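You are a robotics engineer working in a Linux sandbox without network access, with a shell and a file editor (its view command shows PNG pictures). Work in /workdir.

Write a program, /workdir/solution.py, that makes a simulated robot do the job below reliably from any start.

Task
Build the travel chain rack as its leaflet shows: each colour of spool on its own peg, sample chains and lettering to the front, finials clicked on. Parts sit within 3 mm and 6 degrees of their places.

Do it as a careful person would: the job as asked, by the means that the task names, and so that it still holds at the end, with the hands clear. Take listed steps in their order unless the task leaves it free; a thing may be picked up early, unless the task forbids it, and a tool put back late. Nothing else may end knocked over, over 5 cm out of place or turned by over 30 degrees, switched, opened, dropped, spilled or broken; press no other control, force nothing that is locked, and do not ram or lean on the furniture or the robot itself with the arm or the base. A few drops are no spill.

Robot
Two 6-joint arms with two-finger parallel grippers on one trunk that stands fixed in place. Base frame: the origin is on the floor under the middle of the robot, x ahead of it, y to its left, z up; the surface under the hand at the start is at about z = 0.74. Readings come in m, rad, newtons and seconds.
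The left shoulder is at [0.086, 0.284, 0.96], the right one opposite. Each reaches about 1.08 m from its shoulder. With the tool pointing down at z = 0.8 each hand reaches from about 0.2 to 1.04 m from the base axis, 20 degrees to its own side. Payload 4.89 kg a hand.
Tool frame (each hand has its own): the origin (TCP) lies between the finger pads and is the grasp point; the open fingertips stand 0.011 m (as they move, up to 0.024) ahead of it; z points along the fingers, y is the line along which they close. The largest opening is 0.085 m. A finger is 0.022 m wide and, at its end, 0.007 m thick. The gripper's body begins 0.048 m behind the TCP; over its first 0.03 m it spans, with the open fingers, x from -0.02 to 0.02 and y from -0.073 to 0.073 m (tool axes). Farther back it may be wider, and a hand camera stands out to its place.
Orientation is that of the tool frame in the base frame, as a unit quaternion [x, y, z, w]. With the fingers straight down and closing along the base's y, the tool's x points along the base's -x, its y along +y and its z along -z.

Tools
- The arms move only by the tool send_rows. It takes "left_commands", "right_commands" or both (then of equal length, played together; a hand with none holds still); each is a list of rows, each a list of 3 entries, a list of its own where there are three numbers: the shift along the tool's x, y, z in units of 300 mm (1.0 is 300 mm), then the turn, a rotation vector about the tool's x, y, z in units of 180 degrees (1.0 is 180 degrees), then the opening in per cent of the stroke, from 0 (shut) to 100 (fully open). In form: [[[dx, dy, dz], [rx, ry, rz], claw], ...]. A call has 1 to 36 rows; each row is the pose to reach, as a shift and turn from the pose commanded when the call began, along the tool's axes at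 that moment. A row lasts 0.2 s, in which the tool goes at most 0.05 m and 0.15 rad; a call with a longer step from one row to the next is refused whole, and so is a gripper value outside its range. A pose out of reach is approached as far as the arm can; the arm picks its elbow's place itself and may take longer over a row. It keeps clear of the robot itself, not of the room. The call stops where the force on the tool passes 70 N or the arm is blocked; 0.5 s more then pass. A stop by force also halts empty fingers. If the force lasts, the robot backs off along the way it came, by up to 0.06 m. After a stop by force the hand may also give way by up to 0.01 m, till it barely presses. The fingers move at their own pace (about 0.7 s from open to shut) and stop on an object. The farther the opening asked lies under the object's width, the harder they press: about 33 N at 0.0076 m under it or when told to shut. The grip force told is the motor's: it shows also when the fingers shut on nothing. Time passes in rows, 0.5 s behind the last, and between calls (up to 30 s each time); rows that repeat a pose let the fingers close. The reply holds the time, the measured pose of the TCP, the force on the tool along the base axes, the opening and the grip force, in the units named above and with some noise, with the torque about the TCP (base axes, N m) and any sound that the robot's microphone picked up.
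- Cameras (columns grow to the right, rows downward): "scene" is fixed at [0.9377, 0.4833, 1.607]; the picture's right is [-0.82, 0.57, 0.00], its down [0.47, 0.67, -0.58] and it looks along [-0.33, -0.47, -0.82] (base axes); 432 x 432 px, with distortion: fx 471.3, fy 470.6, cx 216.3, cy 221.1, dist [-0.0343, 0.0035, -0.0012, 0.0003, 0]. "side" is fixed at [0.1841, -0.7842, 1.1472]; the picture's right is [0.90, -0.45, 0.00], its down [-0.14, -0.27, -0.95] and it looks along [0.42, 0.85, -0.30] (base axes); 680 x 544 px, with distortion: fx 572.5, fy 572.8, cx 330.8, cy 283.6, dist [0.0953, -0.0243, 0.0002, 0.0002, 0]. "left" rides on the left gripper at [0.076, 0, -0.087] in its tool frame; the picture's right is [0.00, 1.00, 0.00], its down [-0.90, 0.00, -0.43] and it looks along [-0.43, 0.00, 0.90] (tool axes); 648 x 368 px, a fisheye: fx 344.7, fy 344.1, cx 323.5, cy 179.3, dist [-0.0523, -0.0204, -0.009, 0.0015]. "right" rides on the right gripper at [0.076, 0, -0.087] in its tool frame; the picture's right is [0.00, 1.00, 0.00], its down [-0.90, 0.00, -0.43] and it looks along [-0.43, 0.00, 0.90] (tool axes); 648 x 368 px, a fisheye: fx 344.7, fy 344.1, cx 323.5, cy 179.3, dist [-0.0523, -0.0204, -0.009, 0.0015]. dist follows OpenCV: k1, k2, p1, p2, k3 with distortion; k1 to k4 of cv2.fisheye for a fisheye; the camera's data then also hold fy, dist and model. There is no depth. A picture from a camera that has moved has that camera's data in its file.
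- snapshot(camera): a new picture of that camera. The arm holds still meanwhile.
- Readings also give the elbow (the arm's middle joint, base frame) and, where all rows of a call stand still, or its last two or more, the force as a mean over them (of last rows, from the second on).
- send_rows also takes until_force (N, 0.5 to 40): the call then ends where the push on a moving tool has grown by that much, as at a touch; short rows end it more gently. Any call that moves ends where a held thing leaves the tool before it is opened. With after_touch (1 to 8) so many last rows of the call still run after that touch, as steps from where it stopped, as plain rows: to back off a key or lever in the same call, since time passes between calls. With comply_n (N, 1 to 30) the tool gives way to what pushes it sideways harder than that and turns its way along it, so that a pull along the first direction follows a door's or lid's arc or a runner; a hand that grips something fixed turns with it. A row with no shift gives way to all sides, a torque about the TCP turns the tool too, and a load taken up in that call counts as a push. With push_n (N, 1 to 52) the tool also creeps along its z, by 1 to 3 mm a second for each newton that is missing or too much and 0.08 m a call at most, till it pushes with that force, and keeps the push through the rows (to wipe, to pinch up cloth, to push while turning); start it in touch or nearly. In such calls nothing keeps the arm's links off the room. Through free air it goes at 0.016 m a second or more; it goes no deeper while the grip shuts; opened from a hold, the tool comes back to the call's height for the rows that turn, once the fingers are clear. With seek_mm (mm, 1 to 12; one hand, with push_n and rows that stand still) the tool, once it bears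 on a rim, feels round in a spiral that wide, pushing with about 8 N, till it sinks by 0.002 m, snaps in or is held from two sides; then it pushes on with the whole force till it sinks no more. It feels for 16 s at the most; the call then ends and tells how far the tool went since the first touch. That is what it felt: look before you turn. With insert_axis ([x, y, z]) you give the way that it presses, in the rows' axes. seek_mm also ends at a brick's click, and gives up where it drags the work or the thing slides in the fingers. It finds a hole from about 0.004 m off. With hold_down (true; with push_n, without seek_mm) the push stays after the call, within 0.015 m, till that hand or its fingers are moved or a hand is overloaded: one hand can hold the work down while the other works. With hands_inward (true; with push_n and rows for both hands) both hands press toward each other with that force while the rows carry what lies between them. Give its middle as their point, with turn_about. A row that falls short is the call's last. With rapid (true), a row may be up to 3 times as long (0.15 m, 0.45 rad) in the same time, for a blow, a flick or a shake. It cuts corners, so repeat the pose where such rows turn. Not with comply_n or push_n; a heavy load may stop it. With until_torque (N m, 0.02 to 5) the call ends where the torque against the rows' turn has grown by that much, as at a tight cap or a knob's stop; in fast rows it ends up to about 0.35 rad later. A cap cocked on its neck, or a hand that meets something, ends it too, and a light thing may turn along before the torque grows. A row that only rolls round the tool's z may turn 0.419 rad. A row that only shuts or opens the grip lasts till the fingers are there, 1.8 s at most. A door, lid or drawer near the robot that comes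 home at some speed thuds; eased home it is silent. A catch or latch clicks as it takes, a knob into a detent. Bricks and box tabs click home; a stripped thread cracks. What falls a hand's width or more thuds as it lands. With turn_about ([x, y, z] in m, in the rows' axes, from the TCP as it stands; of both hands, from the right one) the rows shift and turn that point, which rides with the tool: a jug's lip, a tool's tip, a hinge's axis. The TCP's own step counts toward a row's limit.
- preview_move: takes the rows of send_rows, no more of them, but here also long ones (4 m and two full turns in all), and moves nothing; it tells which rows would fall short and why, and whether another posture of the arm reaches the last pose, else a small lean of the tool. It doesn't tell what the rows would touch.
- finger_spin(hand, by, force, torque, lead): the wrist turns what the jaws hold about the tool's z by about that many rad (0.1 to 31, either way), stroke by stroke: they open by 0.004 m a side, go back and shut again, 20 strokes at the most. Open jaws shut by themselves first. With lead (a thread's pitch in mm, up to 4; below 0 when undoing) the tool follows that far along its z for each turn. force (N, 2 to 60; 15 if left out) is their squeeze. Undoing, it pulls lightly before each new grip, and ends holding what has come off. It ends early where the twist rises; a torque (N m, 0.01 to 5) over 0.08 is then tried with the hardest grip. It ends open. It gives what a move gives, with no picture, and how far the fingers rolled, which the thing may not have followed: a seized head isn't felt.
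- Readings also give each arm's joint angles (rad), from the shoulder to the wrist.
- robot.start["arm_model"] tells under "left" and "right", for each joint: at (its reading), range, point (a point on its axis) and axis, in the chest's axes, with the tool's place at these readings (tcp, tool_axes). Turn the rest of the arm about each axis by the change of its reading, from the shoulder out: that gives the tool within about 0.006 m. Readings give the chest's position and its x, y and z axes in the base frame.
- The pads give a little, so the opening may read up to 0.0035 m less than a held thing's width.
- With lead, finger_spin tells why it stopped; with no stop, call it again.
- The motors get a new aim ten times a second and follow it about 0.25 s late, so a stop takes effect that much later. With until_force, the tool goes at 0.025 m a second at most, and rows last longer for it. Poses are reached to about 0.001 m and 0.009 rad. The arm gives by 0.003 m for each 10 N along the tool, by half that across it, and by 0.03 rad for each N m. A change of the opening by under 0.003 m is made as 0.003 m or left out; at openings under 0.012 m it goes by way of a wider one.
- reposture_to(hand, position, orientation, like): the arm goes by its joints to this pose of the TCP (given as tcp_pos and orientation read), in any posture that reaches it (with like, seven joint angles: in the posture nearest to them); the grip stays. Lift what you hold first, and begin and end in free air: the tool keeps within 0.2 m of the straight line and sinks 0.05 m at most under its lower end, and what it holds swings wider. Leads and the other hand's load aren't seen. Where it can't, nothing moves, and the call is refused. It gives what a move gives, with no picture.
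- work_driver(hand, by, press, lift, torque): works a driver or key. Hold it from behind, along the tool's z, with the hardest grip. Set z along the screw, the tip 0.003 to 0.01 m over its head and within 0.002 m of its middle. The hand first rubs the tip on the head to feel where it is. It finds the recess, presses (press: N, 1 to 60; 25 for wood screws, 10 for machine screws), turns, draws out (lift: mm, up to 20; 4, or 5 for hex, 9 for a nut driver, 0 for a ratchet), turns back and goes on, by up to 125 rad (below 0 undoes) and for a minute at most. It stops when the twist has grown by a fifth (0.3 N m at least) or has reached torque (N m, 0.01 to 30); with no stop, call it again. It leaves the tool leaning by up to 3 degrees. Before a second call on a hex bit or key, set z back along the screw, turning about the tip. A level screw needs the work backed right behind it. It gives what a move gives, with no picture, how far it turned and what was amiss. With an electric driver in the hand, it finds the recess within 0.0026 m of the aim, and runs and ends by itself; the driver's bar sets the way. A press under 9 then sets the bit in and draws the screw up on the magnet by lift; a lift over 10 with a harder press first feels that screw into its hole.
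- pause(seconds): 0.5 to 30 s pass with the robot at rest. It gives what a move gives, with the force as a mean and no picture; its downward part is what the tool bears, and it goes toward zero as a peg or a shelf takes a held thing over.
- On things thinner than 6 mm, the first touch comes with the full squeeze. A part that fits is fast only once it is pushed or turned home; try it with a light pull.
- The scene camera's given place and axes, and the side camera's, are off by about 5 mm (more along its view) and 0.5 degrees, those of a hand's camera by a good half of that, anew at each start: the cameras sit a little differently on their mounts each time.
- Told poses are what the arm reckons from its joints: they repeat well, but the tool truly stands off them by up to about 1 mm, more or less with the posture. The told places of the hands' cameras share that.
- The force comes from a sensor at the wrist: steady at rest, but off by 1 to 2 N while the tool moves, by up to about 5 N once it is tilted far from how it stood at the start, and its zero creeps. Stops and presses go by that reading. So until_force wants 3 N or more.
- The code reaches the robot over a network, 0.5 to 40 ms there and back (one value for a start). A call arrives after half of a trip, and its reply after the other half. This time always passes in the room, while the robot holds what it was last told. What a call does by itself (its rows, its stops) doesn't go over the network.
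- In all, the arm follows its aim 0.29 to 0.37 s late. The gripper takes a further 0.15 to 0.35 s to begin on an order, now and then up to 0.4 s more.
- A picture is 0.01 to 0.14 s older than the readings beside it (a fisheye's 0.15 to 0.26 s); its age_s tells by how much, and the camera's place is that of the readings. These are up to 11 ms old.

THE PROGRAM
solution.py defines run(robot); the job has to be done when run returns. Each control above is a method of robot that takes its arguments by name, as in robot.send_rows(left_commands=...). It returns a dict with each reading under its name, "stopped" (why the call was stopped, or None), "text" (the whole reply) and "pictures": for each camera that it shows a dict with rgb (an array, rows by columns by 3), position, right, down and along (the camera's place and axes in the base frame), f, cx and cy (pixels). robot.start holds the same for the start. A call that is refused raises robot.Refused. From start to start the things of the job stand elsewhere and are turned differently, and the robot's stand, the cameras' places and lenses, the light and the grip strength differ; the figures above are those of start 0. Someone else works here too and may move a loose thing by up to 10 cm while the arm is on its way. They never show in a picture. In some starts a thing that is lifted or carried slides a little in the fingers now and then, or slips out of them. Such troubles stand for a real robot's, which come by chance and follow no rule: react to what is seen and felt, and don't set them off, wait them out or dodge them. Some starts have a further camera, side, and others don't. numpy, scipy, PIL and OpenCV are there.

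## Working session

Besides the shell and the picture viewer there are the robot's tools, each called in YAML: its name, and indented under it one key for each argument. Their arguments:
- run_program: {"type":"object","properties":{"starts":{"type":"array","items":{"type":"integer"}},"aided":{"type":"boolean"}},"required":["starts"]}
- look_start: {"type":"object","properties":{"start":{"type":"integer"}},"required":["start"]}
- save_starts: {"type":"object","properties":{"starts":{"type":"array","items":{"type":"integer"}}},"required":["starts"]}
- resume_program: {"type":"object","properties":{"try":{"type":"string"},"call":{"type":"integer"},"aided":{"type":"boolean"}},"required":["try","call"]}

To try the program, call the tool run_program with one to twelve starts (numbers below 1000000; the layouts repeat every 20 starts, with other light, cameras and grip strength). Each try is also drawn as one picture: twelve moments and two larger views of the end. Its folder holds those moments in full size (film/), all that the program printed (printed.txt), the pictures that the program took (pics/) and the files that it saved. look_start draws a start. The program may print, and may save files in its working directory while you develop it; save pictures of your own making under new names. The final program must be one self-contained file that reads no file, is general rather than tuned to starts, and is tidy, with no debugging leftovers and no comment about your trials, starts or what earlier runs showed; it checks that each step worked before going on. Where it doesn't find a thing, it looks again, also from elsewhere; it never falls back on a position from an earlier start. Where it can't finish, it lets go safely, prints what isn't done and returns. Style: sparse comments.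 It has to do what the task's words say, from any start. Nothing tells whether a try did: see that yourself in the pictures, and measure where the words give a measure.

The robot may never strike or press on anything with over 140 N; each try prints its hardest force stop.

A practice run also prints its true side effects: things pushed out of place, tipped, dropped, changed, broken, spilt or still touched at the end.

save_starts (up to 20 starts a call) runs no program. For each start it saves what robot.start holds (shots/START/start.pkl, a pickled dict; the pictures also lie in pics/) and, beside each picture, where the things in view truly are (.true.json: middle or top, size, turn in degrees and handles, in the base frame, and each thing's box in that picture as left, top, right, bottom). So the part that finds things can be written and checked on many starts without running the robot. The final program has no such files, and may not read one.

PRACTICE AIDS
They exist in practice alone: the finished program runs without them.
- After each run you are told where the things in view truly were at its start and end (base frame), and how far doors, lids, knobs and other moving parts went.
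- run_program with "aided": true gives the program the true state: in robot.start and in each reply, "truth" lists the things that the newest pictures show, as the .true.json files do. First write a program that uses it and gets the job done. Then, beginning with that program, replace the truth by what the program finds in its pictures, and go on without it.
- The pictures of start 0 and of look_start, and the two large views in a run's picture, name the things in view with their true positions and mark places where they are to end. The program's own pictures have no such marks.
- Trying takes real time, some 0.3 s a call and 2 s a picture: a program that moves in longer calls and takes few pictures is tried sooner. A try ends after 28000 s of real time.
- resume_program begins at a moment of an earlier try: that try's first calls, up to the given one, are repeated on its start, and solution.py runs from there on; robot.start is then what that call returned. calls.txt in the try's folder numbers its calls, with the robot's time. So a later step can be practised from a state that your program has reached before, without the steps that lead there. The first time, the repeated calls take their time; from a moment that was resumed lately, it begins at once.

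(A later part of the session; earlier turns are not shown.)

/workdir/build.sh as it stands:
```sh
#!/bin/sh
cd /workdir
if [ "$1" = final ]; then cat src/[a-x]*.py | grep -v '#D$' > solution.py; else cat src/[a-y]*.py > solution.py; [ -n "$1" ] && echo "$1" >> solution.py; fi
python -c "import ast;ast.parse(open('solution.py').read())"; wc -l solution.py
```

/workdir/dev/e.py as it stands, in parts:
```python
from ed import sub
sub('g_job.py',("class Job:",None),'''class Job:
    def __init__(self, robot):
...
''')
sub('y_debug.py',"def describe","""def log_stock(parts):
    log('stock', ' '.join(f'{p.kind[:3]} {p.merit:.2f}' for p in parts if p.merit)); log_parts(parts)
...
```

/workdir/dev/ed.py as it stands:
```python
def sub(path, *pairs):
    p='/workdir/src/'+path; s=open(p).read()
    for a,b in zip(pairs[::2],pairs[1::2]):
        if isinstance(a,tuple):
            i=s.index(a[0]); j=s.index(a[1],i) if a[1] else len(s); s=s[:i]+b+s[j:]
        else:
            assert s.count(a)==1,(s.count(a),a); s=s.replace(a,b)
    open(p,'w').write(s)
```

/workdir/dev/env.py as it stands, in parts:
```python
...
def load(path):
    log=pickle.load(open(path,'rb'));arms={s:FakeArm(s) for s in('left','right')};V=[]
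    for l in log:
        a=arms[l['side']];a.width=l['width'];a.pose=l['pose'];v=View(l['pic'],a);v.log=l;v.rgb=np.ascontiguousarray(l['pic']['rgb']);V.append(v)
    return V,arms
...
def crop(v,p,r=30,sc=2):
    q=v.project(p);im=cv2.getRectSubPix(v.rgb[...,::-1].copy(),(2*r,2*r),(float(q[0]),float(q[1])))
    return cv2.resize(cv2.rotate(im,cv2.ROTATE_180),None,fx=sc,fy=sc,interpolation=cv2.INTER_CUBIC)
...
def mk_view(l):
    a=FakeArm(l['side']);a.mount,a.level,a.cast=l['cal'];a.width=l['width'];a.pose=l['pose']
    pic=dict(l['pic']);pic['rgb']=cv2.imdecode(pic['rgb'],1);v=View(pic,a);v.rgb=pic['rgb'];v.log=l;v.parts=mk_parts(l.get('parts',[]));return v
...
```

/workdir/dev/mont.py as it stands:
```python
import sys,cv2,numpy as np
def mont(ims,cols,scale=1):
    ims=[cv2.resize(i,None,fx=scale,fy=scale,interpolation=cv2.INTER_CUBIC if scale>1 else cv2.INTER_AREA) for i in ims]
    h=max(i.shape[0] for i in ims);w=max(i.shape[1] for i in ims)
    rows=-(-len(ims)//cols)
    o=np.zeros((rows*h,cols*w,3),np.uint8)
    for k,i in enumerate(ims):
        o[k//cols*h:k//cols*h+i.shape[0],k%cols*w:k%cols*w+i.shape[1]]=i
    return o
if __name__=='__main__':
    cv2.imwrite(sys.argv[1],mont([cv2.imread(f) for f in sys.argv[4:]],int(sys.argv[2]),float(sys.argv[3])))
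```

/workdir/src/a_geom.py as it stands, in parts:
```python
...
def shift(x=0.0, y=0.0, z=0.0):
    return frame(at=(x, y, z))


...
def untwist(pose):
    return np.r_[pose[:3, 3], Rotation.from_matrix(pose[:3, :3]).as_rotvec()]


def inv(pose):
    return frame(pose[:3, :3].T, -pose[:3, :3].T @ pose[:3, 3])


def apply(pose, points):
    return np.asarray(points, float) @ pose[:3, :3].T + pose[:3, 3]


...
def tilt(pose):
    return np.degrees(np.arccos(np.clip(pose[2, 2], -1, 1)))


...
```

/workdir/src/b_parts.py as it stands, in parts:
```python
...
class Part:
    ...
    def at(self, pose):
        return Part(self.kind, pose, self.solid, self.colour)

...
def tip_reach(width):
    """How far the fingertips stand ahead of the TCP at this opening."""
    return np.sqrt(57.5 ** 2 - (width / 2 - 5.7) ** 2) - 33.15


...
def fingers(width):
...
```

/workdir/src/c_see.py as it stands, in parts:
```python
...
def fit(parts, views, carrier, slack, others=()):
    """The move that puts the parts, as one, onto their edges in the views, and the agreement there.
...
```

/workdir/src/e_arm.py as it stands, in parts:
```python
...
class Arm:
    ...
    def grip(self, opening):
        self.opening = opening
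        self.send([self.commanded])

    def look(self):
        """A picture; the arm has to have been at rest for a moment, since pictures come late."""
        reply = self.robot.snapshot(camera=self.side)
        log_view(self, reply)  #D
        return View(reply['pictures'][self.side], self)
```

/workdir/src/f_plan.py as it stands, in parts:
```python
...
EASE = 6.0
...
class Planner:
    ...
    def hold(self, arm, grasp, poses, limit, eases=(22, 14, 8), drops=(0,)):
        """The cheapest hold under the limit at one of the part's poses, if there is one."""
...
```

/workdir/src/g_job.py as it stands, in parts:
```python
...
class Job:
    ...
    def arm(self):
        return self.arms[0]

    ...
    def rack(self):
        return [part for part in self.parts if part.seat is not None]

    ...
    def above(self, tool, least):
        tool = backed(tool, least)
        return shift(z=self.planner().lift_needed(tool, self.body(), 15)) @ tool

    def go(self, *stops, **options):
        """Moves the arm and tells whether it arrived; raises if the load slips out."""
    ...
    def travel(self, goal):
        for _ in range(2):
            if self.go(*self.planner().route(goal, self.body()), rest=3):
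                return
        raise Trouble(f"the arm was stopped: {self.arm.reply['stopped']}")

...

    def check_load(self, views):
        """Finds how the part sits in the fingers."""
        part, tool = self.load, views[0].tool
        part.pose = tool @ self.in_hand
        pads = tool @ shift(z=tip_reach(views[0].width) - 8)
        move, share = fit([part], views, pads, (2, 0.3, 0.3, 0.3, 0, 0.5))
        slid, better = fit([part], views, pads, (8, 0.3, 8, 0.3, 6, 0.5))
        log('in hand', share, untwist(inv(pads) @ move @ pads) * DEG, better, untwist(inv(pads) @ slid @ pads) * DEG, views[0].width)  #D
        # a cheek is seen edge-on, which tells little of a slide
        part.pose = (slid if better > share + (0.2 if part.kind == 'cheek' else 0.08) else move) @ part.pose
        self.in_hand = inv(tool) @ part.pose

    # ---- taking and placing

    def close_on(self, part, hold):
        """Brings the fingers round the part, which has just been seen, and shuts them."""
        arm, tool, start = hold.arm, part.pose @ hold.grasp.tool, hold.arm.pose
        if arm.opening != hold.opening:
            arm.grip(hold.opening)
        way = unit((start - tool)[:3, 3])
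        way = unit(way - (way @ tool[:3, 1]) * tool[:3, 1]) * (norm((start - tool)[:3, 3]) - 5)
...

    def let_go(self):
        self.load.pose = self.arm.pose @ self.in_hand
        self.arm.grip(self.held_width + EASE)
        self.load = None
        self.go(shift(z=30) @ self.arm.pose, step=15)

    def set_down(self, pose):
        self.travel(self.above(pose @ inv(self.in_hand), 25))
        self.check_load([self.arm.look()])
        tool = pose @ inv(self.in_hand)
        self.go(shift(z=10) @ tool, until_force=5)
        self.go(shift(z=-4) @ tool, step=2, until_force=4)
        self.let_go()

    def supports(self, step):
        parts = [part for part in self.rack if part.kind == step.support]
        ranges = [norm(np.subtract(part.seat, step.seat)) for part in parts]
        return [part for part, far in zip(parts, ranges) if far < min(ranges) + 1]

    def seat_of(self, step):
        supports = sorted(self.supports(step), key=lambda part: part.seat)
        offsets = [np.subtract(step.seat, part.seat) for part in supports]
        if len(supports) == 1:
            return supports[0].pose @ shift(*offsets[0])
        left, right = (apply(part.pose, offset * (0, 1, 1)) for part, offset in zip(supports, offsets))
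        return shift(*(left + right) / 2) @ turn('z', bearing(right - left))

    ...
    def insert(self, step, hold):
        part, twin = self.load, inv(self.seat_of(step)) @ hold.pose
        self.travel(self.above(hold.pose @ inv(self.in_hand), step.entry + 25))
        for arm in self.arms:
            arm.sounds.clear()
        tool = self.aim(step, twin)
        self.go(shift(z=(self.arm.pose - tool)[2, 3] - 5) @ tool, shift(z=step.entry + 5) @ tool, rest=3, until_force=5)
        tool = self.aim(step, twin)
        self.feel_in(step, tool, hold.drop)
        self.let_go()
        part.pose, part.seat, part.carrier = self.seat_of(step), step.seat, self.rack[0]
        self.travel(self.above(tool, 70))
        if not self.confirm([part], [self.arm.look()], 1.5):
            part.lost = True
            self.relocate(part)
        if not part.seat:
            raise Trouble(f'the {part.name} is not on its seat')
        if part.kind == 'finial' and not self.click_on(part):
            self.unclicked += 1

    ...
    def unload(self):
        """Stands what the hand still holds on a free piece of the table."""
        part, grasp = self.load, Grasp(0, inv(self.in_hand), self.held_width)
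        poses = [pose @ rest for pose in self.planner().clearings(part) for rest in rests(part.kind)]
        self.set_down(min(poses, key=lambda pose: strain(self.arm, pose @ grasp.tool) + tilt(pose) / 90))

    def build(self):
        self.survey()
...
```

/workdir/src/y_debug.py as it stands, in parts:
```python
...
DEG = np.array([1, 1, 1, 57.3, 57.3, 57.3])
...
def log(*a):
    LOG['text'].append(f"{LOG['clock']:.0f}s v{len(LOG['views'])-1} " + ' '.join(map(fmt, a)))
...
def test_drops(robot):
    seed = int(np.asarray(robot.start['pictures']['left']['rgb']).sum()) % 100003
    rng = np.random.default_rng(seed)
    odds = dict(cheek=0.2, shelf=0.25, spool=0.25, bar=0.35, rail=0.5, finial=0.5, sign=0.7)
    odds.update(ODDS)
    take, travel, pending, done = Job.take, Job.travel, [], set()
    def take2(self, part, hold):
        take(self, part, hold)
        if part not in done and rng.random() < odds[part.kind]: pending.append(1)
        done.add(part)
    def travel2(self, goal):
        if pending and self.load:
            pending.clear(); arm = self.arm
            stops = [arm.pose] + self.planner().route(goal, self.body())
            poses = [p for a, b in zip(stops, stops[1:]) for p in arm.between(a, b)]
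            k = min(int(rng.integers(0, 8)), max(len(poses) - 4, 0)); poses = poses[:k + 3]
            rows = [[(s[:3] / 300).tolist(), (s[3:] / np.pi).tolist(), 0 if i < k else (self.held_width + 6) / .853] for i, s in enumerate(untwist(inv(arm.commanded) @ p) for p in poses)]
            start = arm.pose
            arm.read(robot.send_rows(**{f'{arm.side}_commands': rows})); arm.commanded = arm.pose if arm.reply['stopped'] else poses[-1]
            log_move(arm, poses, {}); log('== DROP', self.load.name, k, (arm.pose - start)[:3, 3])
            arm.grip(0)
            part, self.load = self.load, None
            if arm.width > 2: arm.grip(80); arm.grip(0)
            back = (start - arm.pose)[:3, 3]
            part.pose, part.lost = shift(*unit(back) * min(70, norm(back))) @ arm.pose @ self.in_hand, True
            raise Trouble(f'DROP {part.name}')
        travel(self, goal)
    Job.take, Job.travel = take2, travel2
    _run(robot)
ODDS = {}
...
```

```bash
cd /workdir && export OMP_NUM_THREADS=1 && python - <<'E'
import sys; sys.path.insert(0,'dev')
from ed import sub
sub('g_job.py',("    def check_load","    # ---- taking"),'''    def check_load(self, views):
        """Finds how the part sits in the fingers."""
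        def fitted(sag, slack, bonus):
            pose = shift(z=-sag) @ tool @ self.in_hand
            move, share = fit([part.at(pose)], views, pads, slack)
            return share + bonus, move @ pose

        part, tool = self.load, views[0].tool
        pads = tool @ shift(z=tip_reach(views[0].width) - 8)
        # a cheek is seen edge-on, which tells little of a slide
        doubt, swing = (0.2, 2) if part.kind == 'cheek' and len(views) == 1 else (0.08, 6)
        fits = [fitted(0, (2, 0.3, 0.3, 0.3, 0, 0.5), doubt), fitted(0, (8, 0.3, 8, 0.3, swing, 0.5), 0)]
        if fits[0][0] < 0.6 + doubt:
            fits += [fitted(sag, (3, 0.3, 4, 0.3, swing / 2, 0.5), -0.02) for sag in (10, 16, 22, 28)]
        log('in hand', *[x for s, p in [(fits[0][0] - doubt, fits[0][1]), max(fits[1:], key=lambda f: f[0])] for x in (s, untwist(inv(pads) @ p @ inv(tool @ self.in_hand) @ pads) * DEG)], views[0].width)  #D
        part.pose = max(fits, key=lambda found: found[0])[1]
        self.in_hand = inv(tool) @ part.pose

''',("    def let_go","    def supports"),'''    def let_go(self, pose):
        self.load.pose = self.load.origin = pose
        self.arm.grip(self.held_width + EASE)
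        self.load = None
        self.go(shift(z=30) @ self.arm.pose, step=15)

    def set_down(self, pose):
        self.travel(self.above(pose @ inv(self.in_hand), 35))
        self.check_load([self.arm.look()])
        tool = pose @ inv(self.in_hand)
        self.go(shift(z=10) @ tool, until_force=5)
        self.go(shift(z=-4) @ tool, step=2, until_force=4)
        self.load.lost = (self.arm.pose - tool)[2, 3] > 3
        self.let_go(pose)

''',"""        self.let_go()
        part.pose, part.seat, part.carrier = self.seat_of(step), step.seat, self.rack[0]
""","""        self.let_go(self.seat_of(step))
        part.seat, part.carrier = step.seat, self.rack[0]
""","step.entry + 25))","step.entry + 35))",
"""tilt(pose) / 90))
""","""tilt(pose) / 90))
        part.lost = True
""")
E
grep -v '   move' runs/014_start108/log.txt | sed -n '/slipped/,/plan white/p' | cut -c1-230 | head -30;  grep -v '   move' runs/014_start113/log.txt | sed -n '/slipped/,/plan purple/p' | cut -c1-230 | grep -v confirm| head -30
```

```text
224s v33 TROUBLE the pink spool slipped out
238s v37 confirm yellow spool 1 0.98 [0.72 -0.44 -0.00 0.00 -0.00 0.00]
238s v37 refind pink spool [(0.84, '[580.5 87.8 753.5]', 90), (0.25, '[877.8 -36.6 753.5]', 90), (0.25, '[877.4 -47.6 753.5]', 90)]
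238s v37 hunted [(0.84, '[580.5 87.8 753.5]', 90), (0.8, '[580.4 87.9 753.1]', 91), (0.8, '[580.3 88.0 753.0]', 89), (0.8, '[580.4 88.0 752.8]', 89)]
238s v37 == plan red spool to None cost 0.33 left [0.00 0.00 28.0] (c0.0 lean 0 open 49 drop 0 roll -2 str 458) (c0.0 lean 0 open 33 drop 0 roll 0 str 512)
253s v38 confirm red spool 1 0.91 [1.5 -0.61 0.00 0.00 0.00 0.00]
261s v39 in hand 0.82 [-0.28 -0.04 0.02 -0.02 0.00 0.00] 0.84 [-0.83 -0.03 0.82 -0.01 0.79 0.00] 27.20
267s v39 == plan pink spool to (-20, 35, 116) cost 3.21 left [-2.8 0.00 28.0] (c0.4 lean 45 open 35 drop 0 roll -108 str 393) (c0.1 lean 45 open 33 drop 0 roll -107 str 683)
274s v40 confirm pink spool 1 0.92 [-0.00 -0.25 0.10 -0.42 0.00 0.00]
286s v41 in hand 0.66 [1.7 0.04 0.04 -0.02 0.00 0.05] 0.58 [-1.2 0.01 -3.7 0.00 -1.2 -0.01] 25.30
286s v41 confirm base 6 0.82 [-0.45 0.09 -0.00 -0.00 0.00 0.09]
286s v41 confirm shelf 1 0.74 [-0.06 0.01 -0.00 -0.00 0.00 0.04]
288s v42 in hand 0.61 [0.05 0.01 0.03 -0.00 -0.00 0.01] 0.58 [-2.6 0.01 -4.1 -0.00 -1.4 0.01] 25.30
288s v42 confirm base 6 0.87 [0.46 -0.07 0.00 -0.00 0.00 -0.05]
288s v42 confirm shelf 1 0.80 [0.02 -0.04 0.00 -0.00 0.00 0.03]
291s v42 inserted [0.00 0.00 0.00] 26.41 [0.48 -0.49 26.4] [0.76 -0.53 3.0]
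297s v42 inserted [-1.2 0.00 0.00] 0.41 [-0.00 0.01 0.41] [1.1 -0.96 2.1]
302s v43 confirm pink spool 1 0.80 [-1.1 0.14 -0.00 -0.00 -0.00 0.00]
302s v43 == plan white spool to (20, 35, 116) cost 0.35 left [0.00 0.00 28.0] (c0.0 lean 0 open 49 drop 0 roll 0 str 281) (c0.0 lean 0 open 33 drop 0 roll 44 str 661)
257s v37 TROUBLE the white spool slipped out
278s v41 refind white spool [(0.82, '[597.5 272.4 753.5]', 90), (0.32, '[667.6 490.8 753.5]', 90), (0.18, '[581.6 68.4 761.5]', 0)]
278s v41 hunted [(0.82, '[597.5 272.4 753.5]', 90), (0.78, '[597.6 272.6 752.7]', 91), (0.78, '[597.6 272.6 752.8]', 90), (0.78, '[597.6 272.6 752.7]', 90)]
278s v41 == plan white spool to None cost 0.90 left [0.11 4.4 42.0] (c0.2 lean 15 open 49 drop 0 roll -88 str 381) (c0.0 lean 0 open 33 drop 0 roll 2 str 433)
316s v43 in hand 0.79 [0.17 -0.06 0.04 0.00 -0.00 0.05] 0.87 [-1.0 -0.06 1.5 0.00 -1.4 0.03] 27.10
322s v43 == plan white spool to (20, 35, 116) cost 2.94 left [-2.8 0.00 41.0] (c0.0 lean 45 open 49 drop 0 roll 0 str 682) (c0.2 lean 45 open 33 drop 0 roll 70 str 658)
337s v45 in hand 0.64 [0.50 0.00 0.02 -0.02 0.00 0.06] 0.66 [-0.19 0.04 0.89 -0.04 -0.27 0.10] 25.30
339s v46 in hand 0.66 [0.04 0.00 -0.02 -0.01 -0.00 0.03] 0.67 [0.17 -0.00 -0.21 -0.01 0.00 0.02] 25.30
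341s v46 inserted [0.00 0.00 0.00] 26.93 [-0.39 0.09 26.9] [2.5 -1.7 -1.1]
348s v46 inserted [-1.2 0.00 0.00] 0.93 [0.01 -0.01 0.93] [2.4 -1.3 -1.7]
353s v47 == plan purple spool to (60, 35, 116) cost 0.39 right [0.00 0.00 28.0] (c0.0 lean 0 open 49 drop 0 roll 0 str 606) (c0.1 lean 0 open 33 drop 0 roll 73 str 667)
```

```bash
cd /workdir && export OMP_NUM_THREADS=1 && cat > dev/tilts.py <<'E'
from env import *
for d in sorted(glob.glob(f'/workdir/runs/{sys.argv[1]}')):
    d=d.split('/')[-1];L=pickle.load(open(f'runs/{d}/log.pkl','rb'));V=[mk_view(l) for l in L[-5:]];P=V[-1].parts;out=[]
    R=[p for p in P if p.seat is not None]
    if len(R)<19: print(d,'unfinished');continue
    for p in R:
        if p.kind in('sign','finial','rail'):
            m,s=fit([p],V,p.pose,(2,2,3,9 if p.kind=='sign' else .1,2 if p.kind=='sign' else .1,2),P);x=untwist(inv(p.pose)@m@p.pose)*DEG
            out.append(f'{p.kind} {s:.2f} dz {x[2]:.1f}'+(f' tilt {x[3]:.1f} {x[4]:.1f}' if p.kind=='sign' else ''))
            if p.kind=='sign':
                m,s=fit([p],V[:1],p.pose,(1,1,.1,9,.1,1),P);x=untwist(inv(p.pose)@m@p.pose)*DEG;out.append(f'one view {s:.2f} y {x[1]:.1f} tilt {x[3]:.1f}')
    print(d,' | '.join(out))
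E
python dev/tilts.py '01[24]_*'; python - <<'E'
import pickle,glob
for f in sorted(glob.glob('/workdir/runs/013_*/log.pkl')):
    L=pickle.load(open(f,'rb'));S={}
    for i,l in enumerate(L):
        for t in l['truth'] or []:
            if isinstance(t,dict) and 'spool' in t['name'] and (t.get('tilt') or 0)>100: S.setdefault(t['name'].split()[0],[]).append((i,t['tilt']))
    print(f.split('/')[3],{k:(v[0],v[-1]) for k,v in S.items()})
print([t for t in L[20]['truth'] if 'spool' in str(t)][0])
E
```

```text
012_start60 sign 0.92 dz 1.0 tilt -0.2 -0.1 | one view 0.87 y -0.0 tilt -0.0 | rail 0.94 dz 0.5 | finial 0.94 dz 0.4 | finial 0.98 dz 0.7
012_start62 unfinished
012_start65 sign 0.64 dz 0.5 tilt 0.2 -0.2 | one view 0.71 y 0.0 tilt -0.0 | rail 0.91 dz 0.2 | finial 0.93 dz 0.2 | finial 0.96 dz -0.7
012_start66 sign 0.88 dz 0.1 tilt -0.2 0.2 | one view 0.99 y -0.0 tilt -0.0 | rail 0.87 dz -0.0 | finial 0.98 dz 0.3 | finial 0.86 dz -0.8
012_start72 sign 0.96 dz 0.4 tilt -0.2 -0.0 | one view 0.99 y 0.0 tilt -0.0 | rail 0.95 dz 0.1 | finial 0.98 dz -0.1 | finial 1.00 dz 0.4
012_start75 sign 0.79 dz -0.4 tilt -0.1 0.3 | one view 0.81 y -0.2 tilt -0.2 | rail 0.92 dz -0.6 | finial 1.00 dz -0.5 | finial 0.92 dz -0.7
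012_start76 sign 0.91 dz -0.5 tilt 0.1 0.0 | one view 0.95 y -0.0 tilt -0.0 | rail 0.93 dz -0.7 | finial 0.96 dz -0.4 | finial 0.97 dz -1.3
012_start78 sign 0.87 dz 0.4 tilt 0.4 -0.2 | one view 0.88 y 0.0 tilt -0.0 | rail 0.95 dz -0.0 | finial 0.91 dz -0.4 | finial 0.97 dz 0.2
014_start101 sign 0.92 dz 0.3 tilt -0.0 0.0 | one view 0.48 y 0.2 tilt -5.8 | rail 0.88 dz 0.2 | finial 0.98 dz 0.3 | finial 1.00 dz -0.2
014_start103 sign 0.95 dz 0.9 tilt 0.3 -0.1 | one view 0.96 y -0.0 tilt 0.0 | rail 0.91 dz 0.6 | finial 0.98 dz 0.7 | finial 0.86 dz 0.2
014_start104 sign 0.84 dz 0.7 tilt 0.1 0.1 | one view 0.75 y -0.0 tilt -0.0 | rail 0.88 dz 0.4 | finial 0.95 dz 0.4 | finial 0.98 dz -0.1
014_start107 sign 0.86 dz 0.0 tilt 0.1 -0.0 | one view 0.85 y 0.0 tilt -0.0 | rail 0.95 dz 0.0 | finial 0.89 dz 1.3 | finial 0.88 dz -0.0
014_start108 sign 0.81 dz -0.3 tilt 0.1 0.1 | one view 0.86 y 0.0 tilt 0.0 | rail 0.91 dz -0.6 | finial 0.96 dz -0.7 | finial 0.99 dz -0.7
014_start109 sign 0.90 dz 0.2 tilt 0.1 0.1 | one view 0.90 y -0.1 tilt -0.1 | rail 0.96 dz -0.1 | finial 0.98 dz -0.4 | finial 0.96 dz 1.4
014_start110 sign 0.87 dz 0.2 tilt -0.2 -0.1 | one view 0.47 y 0.1 tilt -6.1 | rail 0.92 dz -0.1 | finial 0.96 dz -0.0 | finial 0.92 dz -0.0
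014_start111 sign 0.84 dz -0.2 tilt 0.0 -0.1 | one view 0.99 y -0.0 tilt -0.0 | rail 0.95 dz -0.5 | finial 0.98 dz -0.6 | finial 0.95 dz -0.5
014_start113 sign 0.87 dz -0.8 tilt -0.3 0.0 | one view 0.86 y 0.0 tilt -0.0 | rail 0.95 dz -1.2 | finial 0.94 dz -1.0 | finial 0.95 dz -1.3
014_start114 unfinished
014_start117 sign 0.83 dz 0.3 tilt -0.2 0.1 | one view 0.94 y 0.0 tilt -0.0 | rail 0.93 dz 0.1 | finial 0.96 dz 0.0 | finial 0.92 dz -0.1
014_start119 sign 0.94 dz 0.5 tilt 0.2 -0.1 | one view 0.50 y -0.2 tilt 6.1 | rail 0.93 dz 0.2 | finial 0.93 dz 0.5 | finial 0.96 dz 0.0
013_start61 {}
013_start63 {}
013_start64 {}
013_start67 {'green': ((92, 179), (149, 180))}
013_start68 {}
013_start69 {}
013_start72 {}
013_start78 {}
{'name': 'red painted spool', 'centre': [0.541, 0.04, 0.762], 'size': [0.027, 0.027, 0.043], 'yaw': 88.0, 'tilt': 0, 'foot_top_z': [0.74, 0.783]}
```

```bash
cd /workdir && export OMP_NUM_THREADS=1 && cat > dev/t.py <<'E'
from env import *
L=pickle.load(open('runs/013_start67/log.pkl','rb'));ims=[]
for i in (69,92,93,94,103,104):
    v=mk_view(L[i]);g=[p for p in v.parts if p.colour=='green']
    if g: ims.append(crop(v,g[0].middle,75,3))
cv2.imwrite('v/a.png',mont(ims,3))
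E
python dev/t.py
```

```text
(no output)
```

View /workdir/v/a.png

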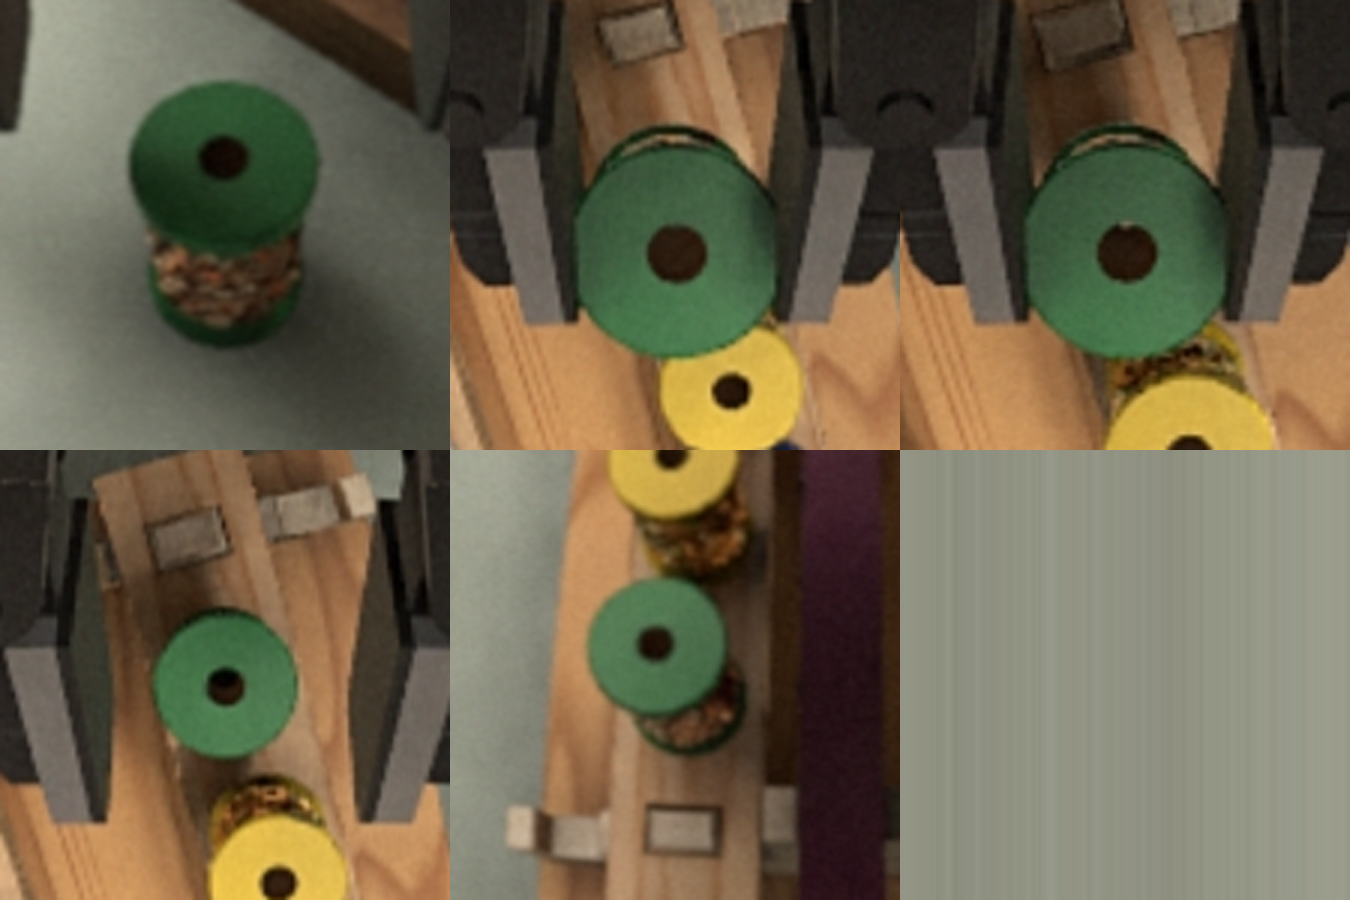

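```bash
cd /workdir && for f in runs/01[0124]_*/log.txt; do grep -B3 'TROUBLE.*slipped out' $f | grep -v 'move.* 1 \[' | sed -e 's/err.*w / w/' | cut -c1-220 | sed "s|^|$(echo $f | cut -c15-17) |"; done
```

```text
62/ 806s v94    move 373 l 2 [674.2 232.7 823.1]  w4.70  
62/ 808s v94    move 374 l 31 [674.2 204.1 928.3]  wthe measured one'}
62/ 808s v94 TROUBLE the sign slipped out
75/ 437s v61    move 205 r 2 [834.8 -398.9 807.4]  w36.00 {'until_force': 6} 
75/ 440s v61    move 207 r 2 [834.5 -398.7 828.7]  wthe measured one'}
75/ 440s v61 TROUBLE the bar slipped out
75/ --
75/ 469s v66    move 221 r 2 [837.5 -398.8 829.2]  w13.90  
75/ 472s v66    move 222 r 20 [828.8 -311.4 1027.9]  wthe measured one', 'heard': 'thud'}
75/ 472s v66 TROUBLE the bar slipped out
103 501s v69    move 236 r 2 [609.7 -350.2 787.0]  w24.00  
103 503s v69    move 237 r 20 [639.2 -192.2 892.8]  wthe measured one'}
103 503s v69 TROUBLE the rail slipped out
108 222s v33    move 107 l 2 [586.0 12.6 803.4]  w26.80  
108 224s v33    move 108 l 14 [680.9 90.2 947.1]  wthe measured one'}
108 224s v33 TROUBLE the pink spool slipped out
113 256s v37    move 123 r 2 [597.3 265.9 815.3]  w26.90  
113 257s v37    move 124 r 20 [636.7 178.6 891.5]  wthe measured one'}
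113 257s v37 TROUBLE the white spool slipped out
```

```bash
cd /workdir && python - <<'E'
import sys; sys.path.insert(0,'dev')
from ed import sub
sub('y_debug.py',"rng.integers(0, 8)","rng.integers(0, 6)","""    Job.take, Job.travel = take2, travel2
""","""    close_on = Job.close_on
    def close2(self, part, hold):
        pose = part.pose
        if part not in done and rng.random() < odds.get('slide', 0.15) * (3 if part.kind == 'cheek' else 1):
            tip = apply(hold.grasp.tool, (0, 0, tip_reach(hold.grasp.width)))[2]
            top = dict(cheek=98 if tip > 45 else 53, shelf=10, finial=16).get(part.kind, part.solid.high[2])
            sag = rng.uniform(0.4, 1) * np.clip(top - tip - 6, 0, 26)
            part.pose = shift(z=sag) @ pose; log('== SLIDE', part.name, sag); done.add(part)
        close_on(self, part, hold)
    Job.take, Job.travel, Job.close_on = take2, travel2, close2
""")
E
./build.sh 'TEST = test_drops; ODDS = dict(cheek=0.4, shelf=0.15, spool=0.2, bar=0.3, rail=0.3, finial=0.6, sign=0.8)'
```

```text
1867 solution.py
```

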